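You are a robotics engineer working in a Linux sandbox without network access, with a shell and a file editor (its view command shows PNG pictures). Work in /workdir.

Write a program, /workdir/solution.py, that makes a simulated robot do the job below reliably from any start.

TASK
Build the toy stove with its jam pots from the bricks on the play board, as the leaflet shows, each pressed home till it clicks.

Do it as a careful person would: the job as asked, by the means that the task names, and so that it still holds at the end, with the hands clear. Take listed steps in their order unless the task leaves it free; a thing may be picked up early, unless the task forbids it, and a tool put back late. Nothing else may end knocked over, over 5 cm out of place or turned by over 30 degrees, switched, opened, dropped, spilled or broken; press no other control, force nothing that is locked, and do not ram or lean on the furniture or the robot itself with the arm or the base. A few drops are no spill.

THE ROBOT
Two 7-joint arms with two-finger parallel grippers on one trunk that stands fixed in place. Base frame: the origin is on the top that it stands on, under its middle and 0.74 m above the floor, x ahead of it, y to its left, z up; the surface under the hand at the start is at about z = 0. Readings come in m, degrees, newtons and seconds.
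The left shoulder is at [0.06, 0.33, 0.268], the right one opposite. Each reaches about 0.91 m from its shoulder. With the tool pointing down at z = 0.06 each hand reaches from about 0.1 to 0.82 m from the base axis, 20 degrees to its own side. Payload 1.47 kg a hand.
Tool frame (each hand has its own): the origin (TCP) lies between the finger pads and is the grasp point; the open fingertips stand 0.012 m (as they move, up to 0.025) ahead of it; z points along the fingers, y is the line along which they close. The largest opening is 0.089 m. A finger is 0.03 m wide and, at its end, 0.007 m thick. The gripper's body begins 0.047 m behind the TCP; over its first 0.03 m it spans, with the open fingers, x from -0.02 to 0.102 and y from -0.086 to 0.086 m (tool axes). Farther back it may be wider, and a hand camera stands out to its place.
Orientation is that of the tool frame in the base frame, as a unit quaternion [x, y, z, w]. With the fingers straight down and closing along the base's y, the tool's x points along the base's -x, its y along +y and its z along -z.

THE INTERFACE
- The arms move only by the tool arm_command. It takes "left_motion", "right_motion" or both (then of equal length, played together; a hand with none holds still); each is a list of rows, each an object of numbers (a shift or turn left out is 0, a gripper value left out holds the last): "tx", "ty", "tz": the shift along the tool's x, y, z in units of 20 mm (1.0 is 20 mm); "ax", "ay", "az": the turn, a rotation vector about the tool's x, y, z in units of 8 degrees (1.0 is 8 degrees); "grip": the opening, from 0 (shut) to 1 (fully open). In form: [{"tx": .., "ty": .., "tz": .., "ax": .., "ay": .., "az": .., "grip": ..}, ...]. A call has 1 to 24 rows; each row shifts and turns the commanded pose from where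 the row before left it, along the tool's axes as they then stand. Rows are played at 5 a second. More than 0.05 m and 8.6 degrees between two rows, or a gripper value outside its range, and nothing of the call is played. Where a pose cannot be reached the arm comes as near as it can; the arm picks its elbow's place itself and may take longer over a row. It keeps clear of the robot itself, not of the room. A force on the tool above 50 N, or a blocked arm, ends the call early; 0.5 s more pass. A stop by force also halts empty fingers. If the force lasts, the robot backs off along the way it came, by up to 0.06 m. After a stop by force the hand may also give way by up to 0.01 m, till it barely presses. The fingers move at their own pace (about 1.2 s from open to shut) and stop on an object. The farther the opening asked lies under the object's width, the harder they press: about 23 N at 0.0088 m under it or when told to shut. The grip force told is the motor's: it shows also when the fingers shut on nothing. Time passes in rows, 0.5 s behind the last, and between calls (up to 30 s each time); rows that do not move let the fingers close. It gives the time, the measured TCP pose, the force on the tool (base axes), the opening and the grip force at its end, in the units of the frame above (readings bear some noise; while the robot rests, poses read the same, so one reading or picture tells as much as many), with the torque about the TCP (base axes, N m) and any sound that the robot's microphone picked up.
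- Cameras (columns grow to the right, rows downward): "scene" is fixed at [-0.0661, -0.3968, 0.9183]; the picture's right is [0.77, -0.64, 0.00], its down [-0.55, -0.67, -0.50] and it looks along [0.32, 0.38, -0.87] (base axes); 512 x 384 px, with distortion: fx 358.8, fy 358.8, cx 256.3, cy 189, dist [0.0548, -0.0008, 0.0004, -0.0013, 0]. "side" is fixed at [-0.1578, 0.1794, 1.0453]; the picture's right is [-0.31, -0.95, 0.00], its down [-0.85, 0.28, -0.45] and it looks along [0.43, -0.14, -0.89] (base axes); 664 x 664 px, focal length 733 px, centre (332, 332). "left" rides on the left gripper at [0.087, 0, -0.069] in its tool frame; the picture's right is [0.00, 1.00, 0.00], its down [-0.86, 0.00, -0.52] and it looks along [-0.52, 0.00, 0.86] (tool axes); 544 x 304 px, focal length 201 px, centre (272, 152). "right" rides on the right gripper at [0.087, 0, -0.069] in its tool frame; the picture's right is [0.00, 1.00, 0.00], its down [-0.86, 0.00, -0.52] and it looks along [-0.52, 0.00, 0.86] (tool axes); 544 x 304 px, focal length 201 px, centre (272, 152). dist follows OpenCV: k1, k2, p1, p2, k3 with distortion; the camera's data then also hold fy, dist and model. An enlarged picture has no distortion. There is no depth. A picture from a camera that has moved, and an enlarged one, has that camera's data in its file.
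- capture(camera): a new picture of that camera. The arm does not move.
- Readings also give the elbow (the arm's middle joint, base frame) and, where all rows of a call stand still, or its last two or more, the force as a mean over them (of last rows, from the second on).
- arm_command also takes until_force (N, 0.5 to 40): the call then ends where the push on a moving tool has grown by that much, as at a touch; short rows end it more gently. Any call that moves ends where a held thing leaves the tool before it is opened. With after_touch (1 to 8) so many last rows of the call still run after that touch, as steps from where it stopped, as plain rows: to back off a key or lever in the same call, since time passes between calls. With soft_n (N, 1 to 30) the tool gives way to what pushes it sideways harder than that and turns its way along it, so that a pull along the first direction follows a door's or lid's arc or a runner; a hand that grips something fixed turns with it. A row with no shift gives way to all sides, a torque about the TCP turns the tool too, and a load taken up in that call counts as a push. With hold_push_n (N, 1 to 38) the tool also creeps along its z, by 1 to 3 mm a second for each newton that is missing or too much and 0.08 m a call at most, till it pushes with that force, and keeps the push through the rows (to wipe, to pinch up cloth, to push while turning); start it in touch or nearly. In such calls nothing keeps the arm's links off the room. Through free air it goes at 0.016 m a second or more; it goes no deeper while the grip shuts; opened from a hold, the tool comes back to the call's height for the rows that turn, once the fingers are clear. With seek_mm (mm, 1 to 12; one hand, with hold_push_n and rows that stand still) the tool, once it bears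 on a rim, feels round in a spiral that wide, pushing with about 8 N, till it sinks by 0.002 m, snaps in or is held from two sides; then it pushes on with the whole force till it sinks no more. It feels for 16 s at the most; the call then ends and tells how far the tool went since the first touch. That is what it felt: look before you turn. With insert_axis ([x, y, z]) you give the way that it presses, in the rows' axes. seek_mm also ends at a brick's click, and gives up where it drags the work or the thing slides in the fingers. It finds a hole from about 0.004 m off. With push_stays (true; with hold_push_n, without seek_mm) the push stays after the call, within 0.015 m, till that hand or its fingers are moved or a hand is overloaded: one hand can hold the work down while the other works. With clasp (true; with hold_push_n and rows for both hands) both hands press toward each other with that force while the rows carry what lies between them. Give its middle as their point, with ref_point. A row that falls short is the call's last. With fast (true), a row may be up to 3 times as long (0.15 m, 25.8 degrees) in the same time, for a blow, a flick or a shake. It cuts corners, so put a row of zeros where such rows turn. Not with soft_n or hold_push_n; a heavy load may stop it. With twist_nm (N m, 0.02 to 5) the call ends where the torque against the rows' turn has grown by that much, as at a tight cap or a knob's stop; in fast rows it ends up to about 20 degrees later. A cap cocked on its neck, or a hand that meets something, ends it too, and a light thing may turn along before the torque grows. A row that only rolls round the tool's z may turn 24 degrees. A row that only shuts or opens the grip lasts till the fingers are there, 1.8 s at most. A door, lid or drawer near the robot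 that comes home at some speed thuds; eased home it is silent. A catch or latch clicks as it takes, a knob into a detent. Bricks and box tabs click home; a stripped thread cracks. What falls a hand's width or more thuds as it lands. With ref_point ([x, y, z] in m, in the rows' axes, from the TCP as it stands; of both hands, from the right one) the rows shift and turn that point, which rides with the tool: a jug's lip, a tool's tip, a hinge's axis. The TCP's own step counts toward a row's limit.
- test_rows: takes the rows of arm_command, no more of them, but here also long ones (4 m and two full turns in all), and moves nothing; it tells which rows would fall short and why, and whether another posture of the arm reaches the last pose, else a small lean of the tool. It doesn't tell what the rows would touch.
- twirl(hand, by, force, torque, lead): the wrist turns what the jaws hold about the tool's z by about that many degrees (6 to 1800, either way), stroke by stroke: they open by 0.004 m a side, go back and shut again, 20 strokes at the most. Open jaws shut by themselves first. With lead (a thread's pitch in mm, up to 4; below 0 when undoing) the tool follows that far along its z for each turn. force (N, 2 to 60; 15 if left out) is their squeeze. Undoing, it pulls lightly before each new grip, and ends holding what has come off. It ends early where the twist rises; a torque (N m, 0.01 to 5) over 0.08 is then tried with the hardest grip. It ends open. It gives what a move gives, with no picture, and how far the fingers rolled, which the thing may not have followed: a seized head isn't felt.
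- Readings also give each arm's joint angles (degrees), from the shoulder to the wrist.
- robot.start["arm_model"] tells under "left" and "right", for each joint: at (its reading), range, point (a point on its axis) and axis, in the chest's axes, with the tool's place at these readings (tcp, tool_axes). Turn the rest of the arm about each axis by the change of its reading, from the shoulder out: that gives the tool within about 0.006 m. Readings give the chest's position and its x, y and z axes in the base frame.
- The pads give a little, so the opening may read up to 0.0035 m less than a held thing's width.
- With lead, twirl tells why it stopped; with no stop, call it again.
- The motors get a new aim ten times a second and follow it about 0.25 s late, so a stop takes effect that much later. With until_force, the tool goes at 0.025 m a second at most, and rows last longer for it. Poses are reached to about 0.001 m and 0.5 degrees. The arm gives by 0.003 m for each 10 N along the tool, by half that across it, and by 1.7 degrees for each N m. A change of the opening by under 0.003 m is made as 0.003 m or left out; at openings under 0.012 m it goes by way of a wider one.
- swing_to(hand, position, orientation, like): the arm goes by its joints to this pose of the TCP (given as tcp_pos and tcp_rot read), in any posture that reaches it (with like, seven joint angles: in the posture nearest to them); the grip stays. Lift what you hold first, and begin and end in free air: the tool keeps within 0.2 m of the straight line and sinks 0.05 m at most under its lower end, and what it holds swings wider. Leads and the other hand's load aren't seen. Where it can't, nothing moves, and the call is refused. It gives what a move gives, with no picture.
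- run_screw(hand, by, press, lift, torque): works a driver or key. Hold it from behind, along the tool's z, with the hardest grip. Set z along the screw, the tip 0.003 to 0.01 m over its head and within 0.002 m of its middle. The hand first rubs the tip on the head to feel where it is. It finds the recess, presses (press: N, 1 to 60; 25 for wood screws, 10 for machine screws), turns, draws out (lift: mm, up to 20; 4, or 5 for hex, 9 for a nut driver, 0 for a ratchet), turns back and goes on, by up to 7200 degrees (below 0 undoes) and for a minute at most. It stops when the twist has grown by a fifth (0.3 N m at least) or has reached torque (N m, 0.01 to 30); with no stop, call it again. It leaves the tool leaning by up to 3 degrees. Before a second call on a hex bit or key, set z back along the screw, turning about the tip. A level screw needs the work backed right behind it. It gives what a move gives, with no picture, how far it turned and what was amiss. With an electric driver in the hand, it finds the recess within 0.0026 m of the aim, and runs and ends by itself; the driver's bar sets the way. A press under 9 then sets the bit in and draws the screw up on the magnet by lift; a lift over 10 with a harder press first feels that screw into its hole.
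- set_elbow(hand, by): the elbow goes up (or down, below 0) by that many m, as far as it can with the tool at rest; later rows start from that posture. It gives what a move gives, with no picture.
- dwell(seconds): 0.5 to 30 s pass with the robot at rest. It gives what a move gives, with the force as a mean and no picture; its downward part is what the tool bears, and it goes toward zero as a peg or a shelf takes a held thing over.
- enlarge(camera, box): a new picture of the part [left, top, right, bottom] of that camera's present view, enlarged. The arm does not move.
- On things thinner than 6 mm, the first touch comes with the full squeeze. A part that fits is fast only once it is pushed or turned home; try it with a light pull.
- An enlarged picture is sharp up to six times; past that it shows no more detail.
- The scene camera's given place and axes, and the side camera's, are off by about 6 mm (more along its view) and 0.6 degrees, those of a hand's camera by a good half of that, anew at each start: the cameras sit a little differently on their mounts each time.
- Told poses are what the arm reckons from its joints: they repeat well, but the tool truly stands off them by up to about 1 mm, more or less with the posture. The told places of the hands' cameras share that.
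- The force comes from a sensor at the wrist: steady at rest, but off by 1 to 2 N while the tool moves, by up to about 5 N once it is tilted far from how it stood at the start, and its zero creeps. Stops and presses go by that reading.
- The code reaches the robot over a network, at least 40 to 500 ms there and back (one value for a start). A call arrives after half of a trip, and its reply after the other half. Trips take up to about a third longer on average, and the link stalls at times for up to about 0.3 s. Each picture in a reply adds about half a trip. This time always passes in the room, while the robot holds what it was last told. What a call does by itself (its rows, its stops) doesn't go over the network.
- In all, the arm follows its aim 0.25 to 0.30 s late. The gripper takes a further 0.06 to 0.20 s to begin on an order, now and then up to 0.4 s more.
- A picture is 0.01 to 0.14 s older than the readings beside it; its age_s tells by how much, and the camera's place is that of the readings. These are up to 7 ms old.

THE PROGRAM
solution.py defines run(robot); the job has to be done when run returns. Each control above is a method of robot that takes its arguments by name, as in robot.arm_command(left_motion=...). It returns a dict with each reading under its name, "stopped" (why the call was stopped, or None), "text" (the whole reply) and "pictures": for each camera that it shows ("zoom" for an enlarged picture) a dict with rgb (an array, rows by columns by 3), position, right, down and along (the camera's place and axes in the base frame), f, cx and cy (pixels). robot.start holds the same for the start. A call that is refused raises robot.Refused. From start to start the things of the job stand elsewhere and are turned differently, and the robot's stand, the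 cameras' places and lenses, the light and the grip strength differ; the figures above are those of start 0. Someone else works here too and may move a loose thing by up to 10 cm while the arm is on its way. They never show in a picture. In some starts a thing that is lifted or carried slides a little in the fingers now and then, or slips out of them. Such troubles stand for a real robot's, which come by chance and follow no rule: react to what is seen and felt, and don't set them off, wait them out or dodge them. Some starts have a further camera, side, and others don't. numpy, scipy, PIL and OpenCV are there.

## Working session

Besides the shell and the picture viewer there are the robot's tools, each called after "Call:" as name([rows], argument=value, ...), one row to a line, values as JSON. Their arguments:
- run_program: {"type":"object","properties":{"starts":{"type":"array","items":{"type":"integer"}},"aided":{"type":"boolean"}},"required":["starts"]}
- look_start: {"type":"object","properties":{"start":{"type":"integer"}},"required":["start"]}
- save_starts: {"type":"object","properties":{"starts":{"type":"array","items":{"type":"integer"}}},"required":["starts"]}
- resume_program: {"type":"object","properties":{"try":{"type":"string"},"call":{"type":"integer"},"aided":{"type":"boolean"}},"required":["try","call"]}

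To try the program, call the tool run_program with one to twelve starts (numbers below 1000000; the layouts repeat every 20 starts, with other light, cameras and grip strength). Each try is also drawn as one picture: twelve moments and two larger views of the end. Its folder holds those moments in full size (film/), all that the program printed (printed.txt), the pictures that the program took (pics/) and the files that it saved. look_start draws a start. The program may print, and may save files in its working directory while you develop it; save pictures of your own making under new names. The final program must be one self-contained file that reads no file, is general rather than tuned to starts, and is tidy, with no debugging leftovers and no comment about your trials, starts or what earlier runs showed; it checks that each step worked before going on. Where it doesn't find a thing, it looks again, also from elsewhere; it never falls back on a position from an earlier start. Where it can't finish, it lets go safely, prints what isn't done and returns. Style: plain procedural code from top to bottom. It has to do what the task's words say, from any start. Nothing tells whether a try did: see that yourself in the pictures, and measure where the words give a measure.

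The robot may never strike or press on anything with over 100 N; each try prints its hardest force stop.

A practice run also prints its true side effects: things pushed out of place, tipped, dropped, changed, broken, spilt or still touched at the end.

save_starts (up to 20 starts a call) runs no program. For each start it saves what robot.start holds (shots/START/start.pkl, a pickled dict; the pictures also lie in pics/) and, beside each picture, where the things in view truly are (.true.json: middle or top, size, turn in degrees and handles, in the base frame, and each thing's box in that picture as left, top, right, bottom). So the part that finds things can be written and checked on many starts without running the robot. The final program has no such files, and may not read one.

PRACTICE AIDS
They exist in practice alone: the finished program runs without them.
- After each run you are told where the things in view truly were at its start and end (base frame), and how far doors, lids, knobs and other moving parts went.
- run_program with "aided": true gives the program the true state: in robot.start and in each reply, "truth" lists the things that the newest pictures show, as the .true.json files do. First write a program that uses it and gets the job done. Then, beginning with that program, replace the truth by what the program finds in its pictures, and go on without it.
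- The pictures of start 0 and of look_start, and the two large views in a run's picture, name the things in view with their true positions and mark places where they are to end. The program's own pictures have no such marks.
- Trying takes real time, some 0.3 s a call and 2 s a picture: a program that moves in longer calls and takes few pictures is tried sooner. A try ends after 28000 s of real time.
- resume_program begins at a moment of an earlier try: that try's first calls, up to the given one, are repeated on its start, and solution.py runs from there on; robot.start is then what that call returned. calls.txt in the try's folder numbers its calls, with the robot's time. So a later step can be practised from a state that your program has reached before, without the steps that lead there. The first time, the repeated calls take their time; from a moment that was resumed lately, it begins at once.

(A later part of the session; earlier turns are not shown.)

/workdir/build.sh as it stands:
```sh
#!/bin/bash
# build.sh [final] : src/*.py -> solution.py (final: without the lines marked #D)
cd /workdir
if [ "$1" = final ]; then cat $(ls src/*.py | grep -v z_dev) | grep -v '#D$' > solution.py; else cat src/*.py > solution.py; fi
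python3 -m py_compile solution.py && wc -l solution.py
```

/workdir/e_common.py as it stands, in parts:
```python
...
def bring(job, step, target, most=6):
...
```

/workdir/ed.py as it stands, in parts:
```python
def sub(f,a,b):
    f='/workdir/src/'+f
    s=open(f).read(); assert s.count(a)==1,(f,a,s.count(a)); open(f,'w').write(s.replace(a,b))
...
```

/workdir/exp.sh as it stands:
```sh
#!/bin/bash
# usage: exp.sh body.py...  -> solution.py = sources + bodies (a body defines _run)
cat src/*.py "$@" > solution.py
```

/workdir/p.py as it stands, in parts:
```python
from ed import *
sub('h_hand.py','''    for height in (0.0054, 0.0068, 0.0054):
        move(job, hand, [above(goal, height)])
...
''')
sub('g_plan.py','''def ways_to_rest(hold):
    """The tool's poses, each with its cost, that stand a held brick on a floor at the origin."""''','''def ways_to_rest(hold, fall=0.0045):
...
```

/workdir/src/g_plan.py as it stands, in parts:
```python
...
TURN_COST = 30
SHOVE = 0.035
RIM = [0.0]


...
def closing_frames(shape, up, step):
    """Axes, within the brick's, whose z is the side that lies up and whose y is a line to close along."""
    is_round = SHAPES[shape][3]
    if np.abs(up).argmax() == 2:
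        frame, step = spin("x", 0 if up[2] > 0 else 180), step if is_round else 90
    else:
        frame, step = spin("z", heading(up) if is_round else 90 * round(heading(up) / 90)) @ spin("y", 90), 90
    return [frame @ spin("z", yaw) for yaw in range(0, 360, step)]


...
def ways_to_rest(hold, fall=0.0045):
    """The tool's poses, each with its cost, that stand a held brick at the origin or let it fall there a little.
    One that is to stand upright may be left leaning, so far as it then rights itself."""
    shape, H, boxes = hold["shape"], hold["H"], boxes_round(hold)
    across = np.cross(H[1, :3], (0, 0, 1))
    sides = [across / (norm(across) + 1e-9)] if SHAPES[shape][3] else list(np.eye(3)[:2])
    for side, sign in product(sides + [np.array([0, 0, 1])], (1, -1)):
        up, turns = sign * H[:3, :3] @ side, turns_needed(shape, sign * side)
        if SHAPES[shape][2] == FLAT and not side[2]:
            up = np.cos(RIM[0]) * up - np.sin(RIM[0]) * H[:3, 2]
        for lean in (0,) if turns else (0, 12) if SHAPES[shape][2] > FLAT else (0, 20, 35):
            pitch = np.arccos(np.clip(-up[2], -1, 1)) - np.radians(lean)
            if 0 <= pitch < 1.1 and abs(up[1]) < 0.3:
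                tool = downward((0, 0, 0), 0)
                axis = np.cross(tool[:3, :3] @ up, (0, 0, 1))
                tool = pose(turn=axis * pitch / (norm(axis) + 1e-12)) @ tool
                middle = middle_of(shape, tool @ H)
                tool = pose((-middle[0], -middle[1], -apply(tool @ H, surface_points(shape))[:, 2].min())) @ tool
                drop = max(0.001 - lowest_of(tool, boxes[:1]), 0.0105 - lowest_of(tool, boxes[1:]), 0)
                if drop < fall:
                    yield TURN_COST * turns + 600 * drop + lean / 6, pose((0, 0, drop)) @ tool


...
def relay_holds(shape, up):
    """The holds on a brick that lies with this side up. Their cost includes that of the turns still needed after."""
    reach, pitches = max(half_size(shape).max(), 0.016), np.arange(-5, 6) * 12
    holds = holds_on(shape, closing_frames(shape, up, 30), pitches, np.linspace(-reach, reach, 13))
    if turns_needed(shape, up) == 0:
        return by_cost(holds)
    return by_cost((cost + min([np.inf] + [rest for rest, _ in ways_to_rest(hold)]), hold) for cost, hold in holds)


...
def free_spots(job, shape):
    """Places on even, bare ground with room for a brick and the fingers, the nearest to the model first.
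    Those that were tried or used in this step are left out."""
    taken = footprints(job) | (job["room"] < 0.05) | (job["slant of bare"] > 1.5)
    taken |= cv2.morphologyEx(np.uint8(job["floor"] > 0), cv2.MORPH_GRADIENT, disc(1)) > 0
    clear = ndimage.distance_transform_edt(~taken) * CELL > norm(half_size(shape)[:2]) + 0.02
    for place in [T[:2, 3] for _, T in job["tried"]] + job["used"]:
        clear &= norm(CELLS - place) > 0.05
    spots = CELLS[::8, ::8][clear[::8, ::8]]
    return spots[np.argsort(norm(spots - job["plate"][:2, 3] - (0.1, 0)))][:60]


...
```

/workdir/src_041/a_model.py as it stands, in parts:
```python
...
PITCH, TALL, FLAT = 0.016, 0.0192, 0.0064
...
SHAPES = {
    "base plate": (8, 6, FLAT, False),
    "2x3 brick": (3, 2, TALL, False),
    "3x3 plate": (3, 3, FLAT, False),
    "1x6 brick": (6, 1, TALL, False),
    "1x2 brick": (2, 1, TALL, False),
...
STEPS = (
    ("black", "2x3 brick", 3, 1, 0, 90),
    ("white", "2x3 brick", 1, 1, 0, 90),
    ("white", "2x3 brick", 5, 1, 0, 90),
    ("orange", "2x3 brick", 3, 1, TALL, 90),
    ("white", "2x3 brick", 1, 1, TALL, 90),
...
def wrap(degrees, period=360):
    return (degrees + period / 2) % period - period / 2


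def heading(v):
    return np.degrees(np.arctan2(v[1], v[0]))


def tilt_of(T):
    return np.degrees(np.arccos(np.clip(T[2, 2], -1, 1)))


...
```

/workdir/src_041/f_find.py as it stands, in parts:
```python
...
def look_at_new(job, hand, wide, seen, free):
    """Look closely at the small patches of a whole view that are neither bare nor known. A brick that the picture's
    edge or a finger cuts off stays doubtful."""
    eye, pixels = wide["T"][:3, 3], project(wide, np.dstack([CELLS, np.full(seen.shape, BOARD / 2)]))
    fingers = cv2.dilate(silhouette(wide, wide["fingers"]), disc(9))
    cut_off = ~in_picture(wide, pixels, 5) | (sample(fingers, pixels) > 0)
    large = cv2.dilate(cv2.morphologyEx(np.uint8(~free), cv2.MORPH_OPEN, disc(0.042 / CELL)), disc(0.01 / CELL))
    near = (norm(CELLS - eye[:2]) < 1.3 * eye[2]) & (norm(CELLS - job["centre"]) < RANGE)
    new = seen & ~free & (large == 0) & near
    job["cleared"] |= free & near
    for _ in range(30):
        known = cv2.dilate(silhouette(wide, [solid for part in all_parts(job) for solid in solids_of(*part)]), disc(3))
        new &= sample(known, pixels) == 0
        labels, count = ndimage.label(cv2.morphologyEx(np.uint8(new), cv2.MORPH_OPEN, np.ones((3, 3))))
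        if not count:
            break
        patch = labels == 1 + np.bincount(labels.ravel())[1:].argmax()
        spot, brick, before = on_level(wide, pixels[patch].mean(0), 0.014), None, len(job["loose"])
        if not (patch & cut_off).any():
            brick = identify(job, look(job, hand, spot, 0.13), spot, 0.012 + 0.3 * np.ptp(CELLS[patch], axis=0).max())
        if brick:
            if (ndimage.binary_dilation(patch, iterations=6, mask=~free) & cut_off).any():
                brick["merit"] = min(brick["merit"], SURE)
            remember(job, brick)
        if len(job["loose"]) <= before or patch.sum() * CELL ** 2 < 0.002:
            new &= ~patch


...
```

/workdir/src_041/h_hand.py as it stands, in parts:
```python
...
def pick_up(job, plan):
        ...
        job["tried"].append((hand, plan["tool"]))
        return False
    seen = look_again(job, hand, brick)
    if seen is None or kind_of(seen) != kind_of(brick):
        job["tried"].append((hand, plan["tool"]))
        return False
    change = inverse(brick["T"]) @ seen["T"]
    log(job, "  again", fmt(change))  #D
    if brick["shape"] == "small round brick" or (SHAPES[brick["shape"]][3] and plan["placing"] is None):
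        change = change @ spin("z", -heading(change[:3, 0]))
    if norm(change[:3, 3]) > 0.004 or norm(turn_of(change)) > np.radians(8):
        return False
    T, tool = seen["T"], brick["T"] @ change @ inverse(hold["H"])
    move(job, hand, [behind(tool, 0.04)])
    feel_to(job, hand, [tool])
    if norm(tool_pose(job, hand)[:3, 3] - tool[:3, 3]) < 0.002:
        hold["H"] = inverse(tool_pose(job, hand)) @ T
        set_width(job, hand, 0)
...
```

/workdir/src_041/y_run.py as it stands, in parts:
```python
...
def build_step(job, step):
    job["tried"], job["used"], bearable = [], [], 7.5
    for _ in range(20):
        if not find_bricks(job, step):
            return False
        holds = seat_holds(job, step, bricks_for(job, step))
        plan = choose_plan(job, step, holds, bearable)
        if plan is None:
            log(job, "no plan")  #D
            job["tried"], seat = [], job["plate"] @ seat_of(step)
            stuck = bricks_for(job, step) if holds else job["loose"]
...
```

```bash
cd /workdir; python3 - <<'E'
from ed import *
sub('g_plan.py', """        if SHAPES[shape][2] == FLAT and not side[2]:
            up = np.cos(RIM[0]) * up - np.sin(RIM[0]) * H[:3, 2]
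""", """        wobble = abs(wrap(heading(side) - 45, 90)) / 5 if shape == "round plate" and turns == 1 else 0
""")
sub('g_plan.py', "RIM = [0.0]\n", "")
sub('g_plan.py', "yield TURN_COST * turns + 600 * drop + lean / 6, pose", "yield TURN_COST * turns + 600 * drop + lean / 6 + wobble, pose")
sub('g_plan.py', """    One that is to stand upright may be left leaning, so far as it then rights itself.\"\"\"""",
"""    One that is to stand upright may be left leaning, so far as it then rights itself. A round plate stands best on
    its rim with a stud at the bottom.\"\"\"""")
sub('g_plan.py', "for yaw in range(0, 360, step)]", "for yaw in np.arange(0, 360, step)]")
sub('g_plan.py', "closing_frames(shape, up, 30)", "closing_frames(shape, up, 22.5)")
sub('g_plan.py', """job["tried"]] + job["used"]:""", """job["tried"]] + job["used"][-4:]:""")
sub('g_plan.py', "Those that were tried or used in this step are left out.", "Those that were tried or lately used in this step are left out.")
sub('h_hand.py', """    if brick["shape"] == "small round brick" or (SHAPES[brick["shape"]][3] and plan["placing"] is None):
""", """    studs_matter = plan["placing"] is not None or (brick["shape"] == "round plate" and tilt_of(brick["T"]) > 150)
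    if brick["shape"] == "small round brick" or (SHAPES[brick["shape"]][3] and not studs_matter):
""")
sub('y_run.py', "for _ in range(20):", "for _ in range(30):")
E
cat > e11.py <<'E'
def _run(robot):
    job = pickle.load(open("/workdir/runs/036_start59/job01.pkl", "rb"))
    job.update(robot=robot, read=robot.start, used=[])
    for n in (9, 15, 8):
        step = STEPS[n]
        for target in (0, 1, -1, 1, -1, 1):
            bring(job, step, target)
E
./exp.sh e_common.py e11.py
```

```text
(no output)
```

Call:
resume_program(try="036_start59", call=113)

```text
start 59: the program ran to its end; ended at 1241 s after 736 calls; force stops 0; side effects: none; picture: runs/045_start59/film.png
truly, at the start (base frame, m): green base plate middle [0.278, -0.091, 0.011], turned -88.0 degrees; black two-by-three brick middle [0.314, 0.324, 0.012], turned -71.0 degrees; white two-by-three brick middle [0.511, 0.135, 0.015], turned 96.0 degrees; white two-by-three brick middle [0.55, 0.271, 0.012], turned -17.0 degrees; orange two-by-three brick middle [0.366, -0.204, 0.018], turned 39.0 degrees; white two-by-three brick middle [0.379, 0.124, 0.018], turned -75.0 degrees; white two-by-three brick middle [0.364, 0.254, 0.017], turned -11.0 degrees; dark grey three-by-three building plate middle [0.506, -0.194, 0.01], turned -68.0 degrees; dark grey three-by-three building plate middle [0.219, -0.3, 0.011], turned -166.0 degrees; white one-by-six brick middle [0.152, -0.15, 0.012], turned -135.0 degrees; purple round brick middle [0.303, -0.22, 0.018], turned -95.0 degrees; blue round brick middle [0.229, 0.354, 0.012], turned -153.0 degrees; red round plate middle [0.297, -0.481, 0.005], turned 82.0 degrees; blue round brick middle [0.155, 0.057, 0.012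], turned 116.0 degrees; yellow one-by-two brick middle [0.589, 0.16, 0.012], turned 162.0 degrees; black round plate middle [0.171, -0.455, 0.005], turned -72.0 degrees
truly, at the end (base frame, m): green base plate middle [0.278, -0.091, 0.011], turned -88.0 degrees; black two-by-three brick middle [0.314, 0.324, 0.012], turned -71.0 degrees; white two-by-three brick middle [0.511, 0.135, 0.015], turned 96.0 degrees; white two-by-three brick middle [0.55, 0.271, 0.012], turned -17.0 degrees; orange two-by-three brick middle [0.366, -0.204, 0.018], turned 39.0 degrees; white two-by-three brick middle [0.379, 0.124, 0.018], turned -75.0 degrees; white two-by-three brick middle [0.364, 0.254, 0.017], turned -11.0 degrees; dark grey three-by-three building plate middle [0.506, -0.194, 0.01], turned -68.0 degrees; dark grey three-by-three building plate middle [0.219, -0.3, 0.011], turned -166.0 degrees; white one-by-six brick middle [0.429, -0.323, 0.018], turned -61.0 degrees; purple round brick middle [0.4, -0.035, 0.018], turned 46.0 degrees; blue round brick middle [0.229, 0.354, 0.012], turned -153.0 degrees; red round plate middle [0.297, -0.481, 0.005], turned 82.0 degrees; blue round brick middle [0.155, 0.057, 0.012], turned 116.0 degrees; yellow one-by-two brick middle [0.589, 0.16, 0.012], turned 162.0 degrees; black round plate middle [0.171, -0.455, 0.005], turned -72.0 degrees
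('purple', 'round brick') aim 0 ['89@191']
('purple', 'round brick') aim 1 ['0@236']
('purple', 'round brick') aim -1 ['89@276', '169@301']
('purple', 'round brick') aim 1 ['.90@337', '0@387']
('purple', 'round brick') aim -1 ['90@418', '169@444']
('purple', 'round brick') aim 1 ['.89@478', '.0@513']
('red', 'small round brick') aim 0 ['90@547']
('red', 'small round brick') aim 1 ['0@575']
('red', 'small round brick') aim -1 ['90@606', '177@643']
('red', 'small round brick') aim 1 ['90@678', '0@713']
('red', 'small round brick') aim -1 ['90@742', '177@779']
('red', 'small round brick') aim 1 ['90@813', '0@849']
('white', '1x6 brick') aim 0 ['0@884', '0@914', '0@934', '0@954', '0@985', '0@1006']
('white', '1x6 brick') aim 1 []
('white', '1x6 brick') aim -1 ['89@1038', '179@1062']
('white', '1x6 brick') aim 1 ['90@1101', '0@1123']
('white', '1x6 brick') aim -1 ['88@1148', '.178@1177']
('white', '1x6 brick') aim 1 ['90@1217', '0@1240']
```

```bash
cd /workdir; awk '$1>295 && $1<325' runs/045_start59/log.txt | cut -c1-200 | grep -v "^ *[0-9.]* *> "
```

```text
 301.0     picture 53 right zoom 3.4
 301.0   found purple round brick [ 459.4 -101.6   31.8] [-176.8  -10.5  138.6] raw z 27.4 m 0.59 [-0.45 -0.42 -0.62 -2.15]
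 301.0 BRING ('purple', 'round brick') 1
 301.0 plan right cost 35.34 tool [ 461.8 -114.2   40.4] [167.3  40.5 -94. ] H [-3.8 -0.  15. ] [ 27.2 -24.6 129. ]
 311.0     elbow [ 0.199 -0.409  0.519] off 0.090 room 0.368
 312.6     lifted [ 0.193 -0.33   0.534] off 0.010 [ -4.  16.  11. 128.  49.  56.  60.]
 312.6     picture 54 right zoom 3.5
 312.6   found purple round brick [ 459.9 -103.7   29.5] [179.8   0.  138.8] raw z 28.7 m 0.87 [-0.51 -0.41 -0.44 -2.98]
 312.6   again [-2.1 -1.1  2. ] [ -3.4 -10.5   0.4]
 312.6 plan right cost 35.25 tool [ 460.6 -115.6   39.4] [-179.8   36.1  -86.1] H [-3.8 -0.  15. ] [ 27.2 -24.6 129. ]
 315.3     elbow [ 0.154 -0.321  0.55 ] off 0.006 room 0.456
 315.3     picture 55 right zoom 3.5
 315.3   found purple round brick [ 459.8 -103.2   29.5] [179.8  -0.1 139. ] raw z 28.6 m 0.91 [-0.52 -0.45 -0.44 -3.11]
 315.3   again [ 0.4  0.3 -0. ] [-0.1  0.1 -0.2]
 323.2     picture 56 right zoom 3.1
 323.2   hold [1.  1.3 0.4] [-0.2 -1.1 -1.2] q 0.83 H [-4.4 -0.2 16.3] [ 28.2 -24.7 126.9]
```

```bash
cd /workdir; cat src/f_find.py
```

```text
# ---------------------------------------------------------------- finding the loose bricks

RANGE = 0.58
SURE = 0.6
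SHADES = ["black", "grey", "white"]


def kinds_left(job):
    return [step[:2] for step in STEPS[len(job["model"]) - 1:]]


def kind_of(brick):
    return brick["colour"], brick["shape"]


def colour_of(job, view, shape, T, blockers):
    """Which of the colours that this shape is still wanted in the brick has (None if it has none of them), and how
    light its darkest parts are, which glare doesn't reach, against the ground round it, which shares its shadow."""
    size, free = pixel_size(view, T[:3, 3]), silhouette(view, blockers) == 0
    inside = silhouette(view, [body_solid(shape, T)])
    mask = (cv2.erode(inside, disc(0.001 / size)) > 0) & free
    around = (cv2.dilate(inside, disc(0.02 / size)) > cv2.dilate(inside, disc(0.004 / size))) & free
    if not mask.any() or not around.any():
        return None, 0
    board, table = job["tones"][view["hand"]]
    warmth, greenness, _ = (view["tone"][mask] - (board + table) / 2).T
    light = np.percentile(view["tone"][..., 2][mask], 3) - np.median(view["tone"][..., 2][around])
    job["tone log"] = np.round([*np.percentile(warmth, (50, 80)), np.median(greenness), light], 2)  #D
    if np.percentile(warmth, 80) > 0.56:
        likely = ["yellow", "orange", "red"]
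    elif np.median(greenness) > 0.15:
        likely = []
    elif np.median(warmth) < -0.42 or np.median(greenness) < -0.15:
        likely = ["purple" if np.median(greenness) < 0.45 * np.median(warmth) else "blue"]
    else:
        likely = SHADES if light < -1.4 else SHADES[::-1]
    return next((colour for colour in likely if (colour, shape) in kinds_left(job)), None), light


def settle_shades(job, shape):
    """Once all black, grey and white bricks of a shape are found, tell them apart by comparing them."""
    wanted = [colour for colour in SHADES for kind in kinds_left(job) if kind == (colour, shape)]
    known = [brick for brick in job["loose"] if brick["shape"] == shape and brick["colour"] in SHADES]
    if len(known) == len(wanted):
        for brick, colour in zip(sorted(known, key=lambda brick: brick["light"]), wanted):
            brick["colour"] = colour


def outline_misfit(view, bare, shape, T, others):
    """The share of a brick's upper face that shows bare ground, and the share just round the brick that doesn't."""
    size, (centre, half, is_round) = pixel_size(view, T[:3, 3]), body_solid(shape, T)
    inside, free = silhouette(view, solids_of(shape, T)), cv2.dilate(silhouette(view, others), disc(0.003 / size)) == 0
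    axis = np.abs(T[2, :3]).argmax()
    lifted = pose(T[:3, axis] * np.sign(T[2, axis]) * 1.8 * half[axis]) @ centre
    upper = inside & silhouette(view, [(lifted, half, is_round)])
    within = (cv2.erode(upper, disc(0.0015 / size)) > 0) & free
    beyond = (cv2.dilate(inside, disc(0.008 / size)) > cv2.dilate(inside, disc(0.003 / size))) & free
    return (bare & within).sum() / (within.sum() + 1), (~bare & beyond).sum() / (beyond.sum() + 1)


def resting(shape, middle, floor, turn):
    """The brick in this orientation, lying on the floor with its middle over this point."""
    depth = -apply(turn, surface_points(shape) - (0, 0, SHAPES[shape][2] / 2))[:, 2].min()
    return pose((*middle[:2], floor + depth)) @ turn @ pose((0, 0, -SHAPES[shape][2] / 2))


def upright_turns(shape):
    step = 15 if SHAPES[shape][0] < 3 else 6 if SHAPES[shape][0] < 6 else 4
    return [spin("z", yaw) for yaw in range(0, symmetry(shape), step)]


def leaning_turns(yaw):
    return [spin("z", way) @ spin("x", lean) @ spin("z", yaw + change - way)
            for lean, way, change in product((9, 18), range(0, 360, 45), (-6, 0, 6))]


def fallen_turns(shape):
    sides = [spin("x", 90)] + ([spin("y", 90)] if shape in ("2x3 brick", "1x2 brick") else [])
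    step = 10 if SHAPES[shape][0] < 6 else 5
    turns = [spin("z", yaw) @ side for side in sides for yaw in range(0, 360, step)]
    return turns + [turn @ spin("x", 180) for turn in upright_turns(shape)]


def ground_under(job, shape, T):
    """The height of a brick's lowest point, and that of the lowest ground under it and close round it."""
    points = apply(T, surface_points(shape))
    return points[:, 2].min(), cell_value(job["floor"], points + 0.5 * (points - points.mean(0))).min()


def grounded(job, view, shape, T):
    """The pose moved along the line of sight onto the table or the board, if it is about there."""
    if tilt_of(T) < 2.5:
        middle = middle_of(shape, T)
        T = level_pose(pose(middle - T[:3, 3]) @ T, middle[2] - SHAPES[shape][2] / 2)
    lowest, floor = ground_under(job, shape, T)
    change = (BOARD if lowest > BOARD / 2 else floor) - lowest
    return nearer_and_farther(view, T, [change])[0] if -0.003 <= change <= 0.005 else T


def unexplained(view, shape, T, blockers):
    """The share of the clear edges within a brick's outline that its model doesn't have."""
    size = pixel_size(view, T[:3, 3])
    inside = cv2.erode(silhouette(view, [body_solid(shape, T)]), disc(0.001 / size)) > silhouette(view, blockers)
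    pixels = project(view, apply(T, visible_edges(alone(shape), T, view["T"][:3, 3], (), 0.0006)[:, :3]))
    drawn = np.zeros(inside.shape, np.uint8)
    drawn[tuple(np.round(pixels[in_picture(view, pixels)]).astype(int).T[::-1])] = 1
    weight = view["strength"] ** 4 * inside
    return weight[cv2.dilate(drawn, disc(max(0.001 / size, 2))) == 0].sum() / (weight.sum() + 1e-9)


def buried(shape, T, others):
    """How far a brick would reach into the table (m), and the share of its body that would lie within other things."""
    centre, half, _ = body_solid(shape, T)
    points = apply(centre, 0.55 * half * np.array(list(product((-1, 0, 1), repeat=3))))
    return -apply(T, surface_points(shape))[:, 2].min(), in_solids(points, others).mean()


def fitted(job, view, bare, shape, T, others):
    """A brick fitted from this pose, with its merit."""
    eye = view["T"][:3, 3]
    blockers = view["fingers"] + (model_solids(job) if share_hidden(job, shape, T, eye) > 0 else [])
    for _ in range(2):
        T, quality = refine([view], alone(shape), T, blockers, (T, (0.004, 0.004, 0.002, 0.15, 0.15, 0.15)), 0.0016)
    holes, spill = outline_misfit(view, bare, shape, T, others + view["fingers"])
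    colour, light = colour_of(job, view, shape, T, view["fingers"])
    sunk, within = buried(shape, T, others)
    odd = unexplained(view, shape, T, view["fingers"])
    merit = quality - holes - 0.6 * spill - 0.4 * odd - (colour is None)
    merit -= 50 * max(sunk - 0.003, 0) + 2 * within + max(share_hidden(job, shape, T, eye) - 0.3, 0)
    return {"colour": colour, "light": light, "shape": shape, "T": grounded(job, view, shape, T),
            "tone": job.get("tone log"), "raw": T, "odd": odd,  #D
            "quality": quality, "holes": holes, "merit": merit}


def best_fit(job, view, bare, shape, guesses, reach, others, tries=1):
    found = search(view, alone(shape), guesses, reach, view["fingers"])[:tries]
    return max((fitted(job, view, bare, shape, T, others) for _, T in found), key=lambda fit: fit["merit"])


def larger_fits(job, view, bare, fit, others):
    """Fits of the larger bricks of which an upright fit could be a part."""
    studs, T = stud_places(fit["shape"]), fit["T"]
    for shape in shapes_left(job):
        if 1 < len(studs) < len(stud_places(shape)) and tilt_of(T) < 30:
            guesses = [T @ pose(studs[0]) @ spin("z", turn) @ pose(-stud)
                       for turn, stud in product((0, 90), stud_places(shape))]
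            guesses = [nearer_and_farther(view, guess, [T[2, 3] - guess[2, 3]])[0] for guess in guesses]
            yield best_fit(job, view, bare, shape, guesses, 0.003, others)


def on_its_grid(job, view, bare, fit, others):
    """A fit, or a better one with the same rows of studs: a stud or more farther along, or of a larger brick."""
    while 0.1 < fit["merit"] < 0.7:
        _, ny, _, is_round = SHAPES[fit["shape"]]
        shifts = [] if is_round else [(PITCH, 0, 0), (-PITCH, 0, 0)] + [(0, PITCH, 0), (0, -PITCH, 0)] * (ny > 1)
        rivals = [fitted(job, view, bare, fit["shape"], fit["T"] @ pose(shift), others) for shift in shifts]
        rival = max([fit, *rivals, *larger_fits(job, view, bare, fit, others)], key=lambda fit: fit["merit"])
        if rival["merit"] < fit["merit"] + 0.03:
            break
        fit = rival
    return fit


def solids_round(job, spot):
    """The robot's feet, the model, and the loose bricks but the one at this spot and doubtful ones near it."""
    here = [brick for brick in job["loose"]
            if norm(middle_of(brick["shape"], brick["T"])[:2] - spot[:2]) < (0.02 if brick["merit"] > SURE else 0.06)]
    return robot_solids(job, 0.006, 0.04) + [body_solid(shape, T) for shape, T in all_parts(job, here)]


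def shapes_left(job):
    return [shape for shape in SHAPES if shape in [kind[1] for kind in kinds_left(job)]]


def sides_of(shape):
    """Directions, some 14 degrees apart, from which a brick can be seen, but for those that show the same."""
    for latitude in np.radians(np.linspace(-90, 90, 13)):
        count = int(symmetry(shape) / 15 * np.cos(latitude) + 0.5) or 1
        for longitude in np.radians(np.arange(count) * symmetry(shape) / count):
            yield np.cos(latitude) * np.array([np.cos(longitude), np.sin(longitude), 0]) + (0, 0, np.sin(latitude))


def tumbled(job, view, edges, shape, spot, reach):
    """The best fit of a brick that may lie in any way near a spot. The search uses the view edges, which may be the
    same view with all known edges left out."""
    eye, found = view["T"][:3, 3], []
    sight = (eye - spot) / norm(eye - spot)
    for side in sides_of(shape):
        T = pose(spot, Rotation.align_vectors(sight, side)[0].as_rotvec()) @ pose((0, 0, -SHAPES[shape][2] / 2))
        rows = visible_edges(alone(shape), T, eye, (), 0.0015)
        angles = np.arange(0, 2 * np.pi, min(0.0035 / half_size(shape).max(), 0.2))
        matches = [slide_search(edges, rows, turned_about(T, spot, sight * angle), reach) for angle in angles]
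        found += [((score - 0.1) * np.sqrt(len(rows)), T) for score, T in best_first(matches)[:2]]
    fits, bare, others = [], bare_ground(job, view)[1], solids_round(job, spot)
    for _, T in best_first(found)[:10]:
        for size in (1, 0.5):
            T = search(edges, alone(shape), nearer_and_farther(view, T, size * np.arange(-3, 4) * 0.006), 0.003)[0][1]
            turns = np.radians(6 * size) * np.vstack([np.zeros(3), np.eye(3), -np.eye(3)])
            T = search(edges, alone(shape), [turned_about(T, middle_of(shape, T), turn) for turn in turns], 0.003)[0][1]
        fits.append(fitted(job, view, bare, shape, T, others))
    return max(fits, key=lambda fit: fit["merit"])


def convincing(fit):
    return fit["merit"] > 0.42 and fit["quality"] > 0.5 and fit["holes"] < 0.25


def lost_shapes(job):
    return sorted({shape for _, shape in missing(job)}) if job["last seen"] is not None else []


def identify(job, view, spot, reach):
    """The brick that lies near a spot; None if no shape fits."""
    bare, floor = bare_ground(job, view)[1], float(cell_value(job["floor"], spot))
    shapes, others = shapes_left(job), solids_round(job, spot)

    def lying(shape, turns, tries):
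        guesses = [resting(shape, spot, floor, turn) for turn in turns]
        return best_fit(job, view, bare, shape, guesses, reach, others, tries)

    def leaning(shape, T):
        guesses = [resting(shape, middle_of(shape, T), 0, turn) for turn in leaning_turns(heading(T[:3, 0]))]
        return best_fit(job, view, bare, shape, guesses, 0.012, others, 2)

    def ranked(fits):
        return sorted(fits, key=lambda fit: -fit["merit"])

    fits = ranked([lying(shape, upright_turns(shape), 1) for shape in shapes])
    if fits[0]["merit"] < 0.65:
        fits = ranked([lying(shape, upright_turns(shape), 3) for shape in shapes])
        fits = ranked([on_its_grid(job, view, bare, fit, others) for fit in fits[:2]] + fits[2:])
        fits = ranked(fits + [leaning(fit["shape"], fit["T"]) for fit in fits[:3]])
    if fits[0]["merit"] < 0.55:
        fits = ranked(fits + [lying(shape, fallen_turns(shape), 2) for shape in shapes])
    if 0.1 < fits[0]["merit"] < 0.55:
        middle = middle_of(fits[0]["shape"], fits[0]["T"])
        fits = ranked(fits + [tumbled(job, view, view, shape, middle, 0.02) for shape in lost_shapes(job)[:2]])
    log(job, "  identify", np.round(spot * 1000), *["| %s m%.2f q%.2f h%.2f o%.2f t%.0f" % (f["shape"], f["merit"], f["quality"], f["holes"], f["odd"], tilt_of(f["T"])) for f in fits[:3]])  #D
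    return fits[0] if convincing(fits[0]) else None


def remember(job, brick):
    """Enter a brick, in place of any that was thought to lie there."""
    middle, body = middle_of(brick["shape"], brick["T"]), [body_solid(brick["shape"], brick["T"])]
    job["loose"] = [other for other in job["loose"] if norm(middle_of(other["shape"], other["T"]) - middle) > 0.014
                    and buried(other["shape"], other["T"], body)[1] < 0.3] + [brick]
    settle_shades(job, brick["shape"])
    log(job, "  found", brick["colour"], brick["shape"], fmt(brick["T"]), "raw z %.1f" % (1000 * brick.get("raw", brick["T"])[2, 3]), "m %.2f" % brick.get("merit", 0), brick.get("tone"))  #D


def forget(job, brick):
    job["loose"] = [other for other in job["loose"] if other is not brick]


def look_again(job, hand, brick):
    """Look closely at where a brick should lie. Gives the brick that does lie there, or None."""
    shape, spot = brick["shape"], middle_of(brick["shape"], brick["T"])
    view = look(job, hand, spot, 0.045 + 2 * half_size(shape).max())
    bare, others = bare_ground(job, view)[1], solids_round(job, spot)
    seen = best_fit(job, view, bare, shape, [brick["T"] @ spin("z", yaw) for yaw in (0, -4, 4)], 0.006, others)
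    seen = on_its_grid(job, view, bare, seen, others)
    forget(job, brick)
    unmoved = seen["shape"] == shape and norm(middle_of(shape, seen["T"]) - spot) < 0.003
    if seen["merit"] < 0.55 and seen["quality"] < (0.68 if unmoved else 0.8):
        job["last seen"] = spot
        log(job, "  doubt m%.2f q%.2f" % (seen["merit"], seen["quality"]))  #D
        other = identify(job, view, spot, 0.025)
        if seen["merit"] < 0.42 or (other and other["merit"] > seen["merit"] + 0.08):
            seen = other
    if seen:
        if seen["shape"] == shape and norm(middle_of(shape, seen["T"]) - spot) < 0.01:
            seen.update(colour=brick["colour"], light=brick.get("light", seen["light"]))
        remember(job, seen)
    return seen


def strange_edges(job, view, plate):
    """The view without the edges of the model, wherever that shows as it should, and of the known loose bricks."""
    rows = visible_edges(job["model"], plate, view["T"][:3, 3], view["fingers"], 0.0005)
    pixels, normals = project_edges(view, rows, plate)
    offsets, clear = edge_offsets(view, pixels, normals, 1.5)
    shown, size = in_picture(view, pixels), pixel_size(view, plate[:3, 3])
    cells = tuple(np.round(pixels[shown]).astype(int).T[::-1])
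    drawn, borne_out = np.zeros((2, *view["size"][::-1]), np.float32)
    np.add.at(drawn, cells, 1)
    np.add.at(borne_out, cells, (clear * (np.abs(offsets) < 1.2))[shown])
    share = ndimage.gaussian_filter(borne_out, 0.003 / size) / (ndimage.gaussian_filter(drawn, 0.003 / size) + 1e-6)
    known = cv2.dilate(np.uint8((drawn > 0) & (share > 0.42)), disc(0.002 / size))
    loose = [solid for brick in job["loose"] for solid in solids_of(brick["shape"], brick["T"])]
    known |= cv2.dilate(silhouette(view, loose + view["fingers"]), disc(0.003 / size))
    return dict(view, field=view["field"] * (known == 0)[..., None], clearness=view["clearness"] * (known == 0))


def look_over_model(job, hand):
    """Look for a lost brick on the model and close round it."""
    view = look(job, hand, np.array([*job["plate"][:2, 3], model_top(job) / 2]), 0.19)
    plate, _ = refine([view], job["model"], search(view, job["model"], [job["plate"]], 0.004, view["fingers"])[0][1],
                      view["fingers"], (job["plate"], (0.005, 0.005, 0.002, 0.02, 0.02, 0.05)))
    edges, size = strange_edges(job, view, plate), pixel_size(view, plate[:3, 3])
    near = cv2.dilate(silhouette(view, model_solids(job)), disc(0.015 / size))
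    strangeness = ndimage.gaussian_filter(edges["clearness"] ** 3, 0.008 / size) * near
    points = np.vstack([apply(T, surface_points(shape)) for shape, T in built_parts(job)])
    for _ in range(2):
        pixel = np.array(np.unravel_index(strangeness.argmax(), strangeness.shape)[::-1])
        ray = [on_level(view, pixel, z) for z in np.arange(model_top(job) + 0.01, BOARD + 0.006, -0.003)]
        spot = next((point for point in ray if norm(points - point).min() < 0.008), ray[-1])
        fits = [tumbled(job, view, edges, shape, spot, 0.025) for shape in lost_shapes(job)[:2]]
        log(job, "  on model", np.round(spot * 1000), "s %.3f" % strangeness.max(), *["| %s m%.2f q%.2f h%.2f o%.2f %s" % (f["shape"], f["merit"], f["quality"], f["holes"], f["odd"], fmt(f["T"])) for f in fits])  #D
        for fit in fits:
            if convincing(fit):
                remember(job, fit)
                return
        strangeness[norm(pixel_grid(view) - pixel) < 0.025 / size] = 0


def look_at_doubtful(job, hand, wide, bare):
    """Look again at the bricks in a whole view that seem to be gone or that weren't seen well before."""
    eye = wide["T"][:3, 3]
    for brick in job["loose"]:
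        shape, T = brick["shape"], brick["T"]
        shown = norm(T[:2, 3] - eye[:2]) < eye[2] and in_picture(wide, project(wide, T[:3, 3]), 25)
        if shown and not hidden(T[None, :3, 3], eye, wide["fingers"] + model_solids(job)[1:])[0]:
            holes, _ = outline_misfit(wide, bare, shape, T, wide["fingers"])
            if holes > 0.4 or (brick["merit"] <= SURE and tilt_of(T) < 30):
                log(job, "  gone?", kind_of(brick), "m %.2f" % brick["merit"])  #D
                look_again(job, hand, brick)


def look_at_new(job, hand, wide, seen, free):
    """Look closely at the small patches of a whole view that are neither bare nor known. A brick that the picture's
    edge or a finger cuts off stays doubtful."""
    eye, pixels = wide["T"][:3, 3], project(wide, np.dstack([CELLS, np.full(seen.shape, BOARD / 2)]))
    fingers = cv2.dilate(silhouette(wide, wide["fingers"]), disc(9))
    cut_off = ~in_picture(wide, pixels, 5) | (sample(fingers, pixels) > 0)
    large = cv2.dilate(cv2.morphologyEx(np.uint8(~free), cv2.MORPH_OPEN, disc(0.042 / CELL)), disc(0.01 / CELL))
    near = (norm(CELLS - eye[:2]) < 1.3 * eye[2]) & (norm(CELLS - job["centre"]) < RANGE)
    new = seen & ~free & (large == 0) & near
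    job["cleared"] |= free & near
    for _ in range(30):
        known = cv2.dilate(silhouette(wide, [solid for part in all_parts(job) for solid in solids_of(*part)]), disc(3))
        new &= sample(known, pixels) == 0
        labels, count = ndimage.label(cv2.morphologyEx(np.uint8(new), cv2.MORPH_OPEN, np.ones((3, 3))))
        if not count:
            break
        patch = labels == 1 + np.bincount(labels.ravel())[1:].argmax()
        spot, brick, before = on_level(wide, pixels[patch].mean(0), 0.014), None, len(job["loose"])
        if not (patch & cut_off).any():
            brick = identify(job, look(job, hand, spot, 0.13), spot, 0.012 + 0.3 * np.ptp(CELLS[patch], axis=0).max())
        if brick:
            if (ndimage.binary_dilation(patch, iterations=6, mask=~free) & cut_off).any():
                brick["merit"] = min(brick["merit"], SURE)
            remember(job, brick)
        if len(job["loose"]) <= before or patch.sum() * CELL ** 2 < 0.002:
            new &= ~patch


def glance(job, hand):
    """Take a whole view, and bring the map and the list of bricks up to date."""
    wide = look(job, hand)
    bare, seen, free = map_view(job, wide)
    update_room(job)
    look_at_doubtful(job, hand, wide, bare)
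    look_at_new(job, hand, wide, seen, free)
    eye, plate = wide["T"][:3, 3], job["plate"][:3, 3]
    if lost_shapes(job) and norm((plate - eye)[:2]) < 0.7 * eye[2] and in_picture(wide, project(wide, plate), 50):
        look_over_model(job, hand)
    update_room(job)
    for brick in job["loose"]:
        lowest, floor = ground_under(job, brick["shape"], brick["T"])
        brick["T"] = above(brick["T"], max(floor - lowest, 0))


def missing(job):
    """The kinds of brick that are still to be built in but whose place isn't known."""
    wanted = kinds_left(job)
    for brick in job["loose"]:
        if kind_of(brick) in wanted:
            wanted.remove(kind_of(brick))
    return wanted


def in_sight(job, hand, tool, points):
    """Which points on the table this hand's camera would see well from a pose, with the fingers open."""
    lens = dict(job["lens"][hand], T=tool @ job["mount"][hand])
    eye = lens["T"][:3, 3]
    solids = robot_solids(job, 0.015) + [body_solid(shape, T) for shape, T in built_parts(job)[1::3]]
    solids += [(T, half + 0.004, False) for T, half, _ in finger_solids(tool, OPENING)]
    seen = in_picture(lens, project(lens, points), 25) & (norm(points[:, :2] - eye[:2]) < 1.1 * eye[2])
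    seen[seen] = ~hidden(points[seen], eye, solids)
    return seen


def hunt(job, found):
    """Look from one place after another until found() is true: each time from where most is in sight of the
    ground that hasn't been seen bare yet, above all near the place where a brick was seen last."""
    if found():
        return True
    cells = CELLS[::4, ::4].reshape(-1, 2)
    cells = cells[(norm(cells - job["centre"]) < RANGE) & (cell_value(job["room"], cells) > 0.01)]
    on_model = over_plate(job, cells)
    points, views = np.column_stack([cells, np.where(on_model, model_top(job), 0.01)]), []
    for hand, x, y, yaw in product(HANDS, (0.1, 0.2, 0.3, 0.4), np.arange(-1, 5) * 0.12, range(0, 360, 45)):
        tool = downward((x, job["centre"][1] + HANDS[hand] * y, LOOKOUT), yaw)
        if effort(job, hand, tool) < 2 and gap_to_tall_things(job, tool, gripper_boxes(OPENING, OPENING)) > 0.03:
            views.append((hand, tool, in_sight(job, hand, tool, points)))
    likely = np.ones(len(cells))
    if job["last seen"] is not None:
        likely += 100 * np.exp(-(norm(cells - job["last seen"][:2]) / 0.1) ** 2)
    for _ in range(min(16, len(views))):
        open_ground = ~job["cleared"] & (cv2.dilate(np.uint8(footprints(job)), disc(3)) == 0)
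        weights = likely * (cell_value(open_ground, cells) | on_model)
        worth = [weights[seen].sum() / (3 + effort(job, hand, tool) + (hand != job["busy"]))
                 for hand, tool, seen in views]
        hand, tool, seen = views.pop(int(np.argmax(worth)))
        likely[seen] *= 0.5
        take_turn(job, hand)
        if travel(job, hand, tool, OPENING):
            glance(job, hand)
        if found():
            return True
    return False
```

```bash
cd /workdir; ./build.sh final; cp solution.py /tmp/final.py; python3 unused.py; awk 'length>120' solution.py; grep -nE 'log\(|pickle|fmt|#D|truth|DEV_|RIM' solution.py; wc -l solution.py; python3 -c "import solution"; cp -r src src_046; cp solution.py final_046.py; md5sum solution.py
```

```text
2325 solution.py
unused ['run']
dups set()
keys never read ['small round brick', 'round brick', 'right', 'round plate', 'base plate']
263:    red, green, blue = np.log(cv2.GaussianBlur(rgb, (0, 0), 1.2) + 4).transpose(2, 0, 1)
2325 solution.py
9a481ad7ad9d2c3daa457292cd081830  solution.py
```

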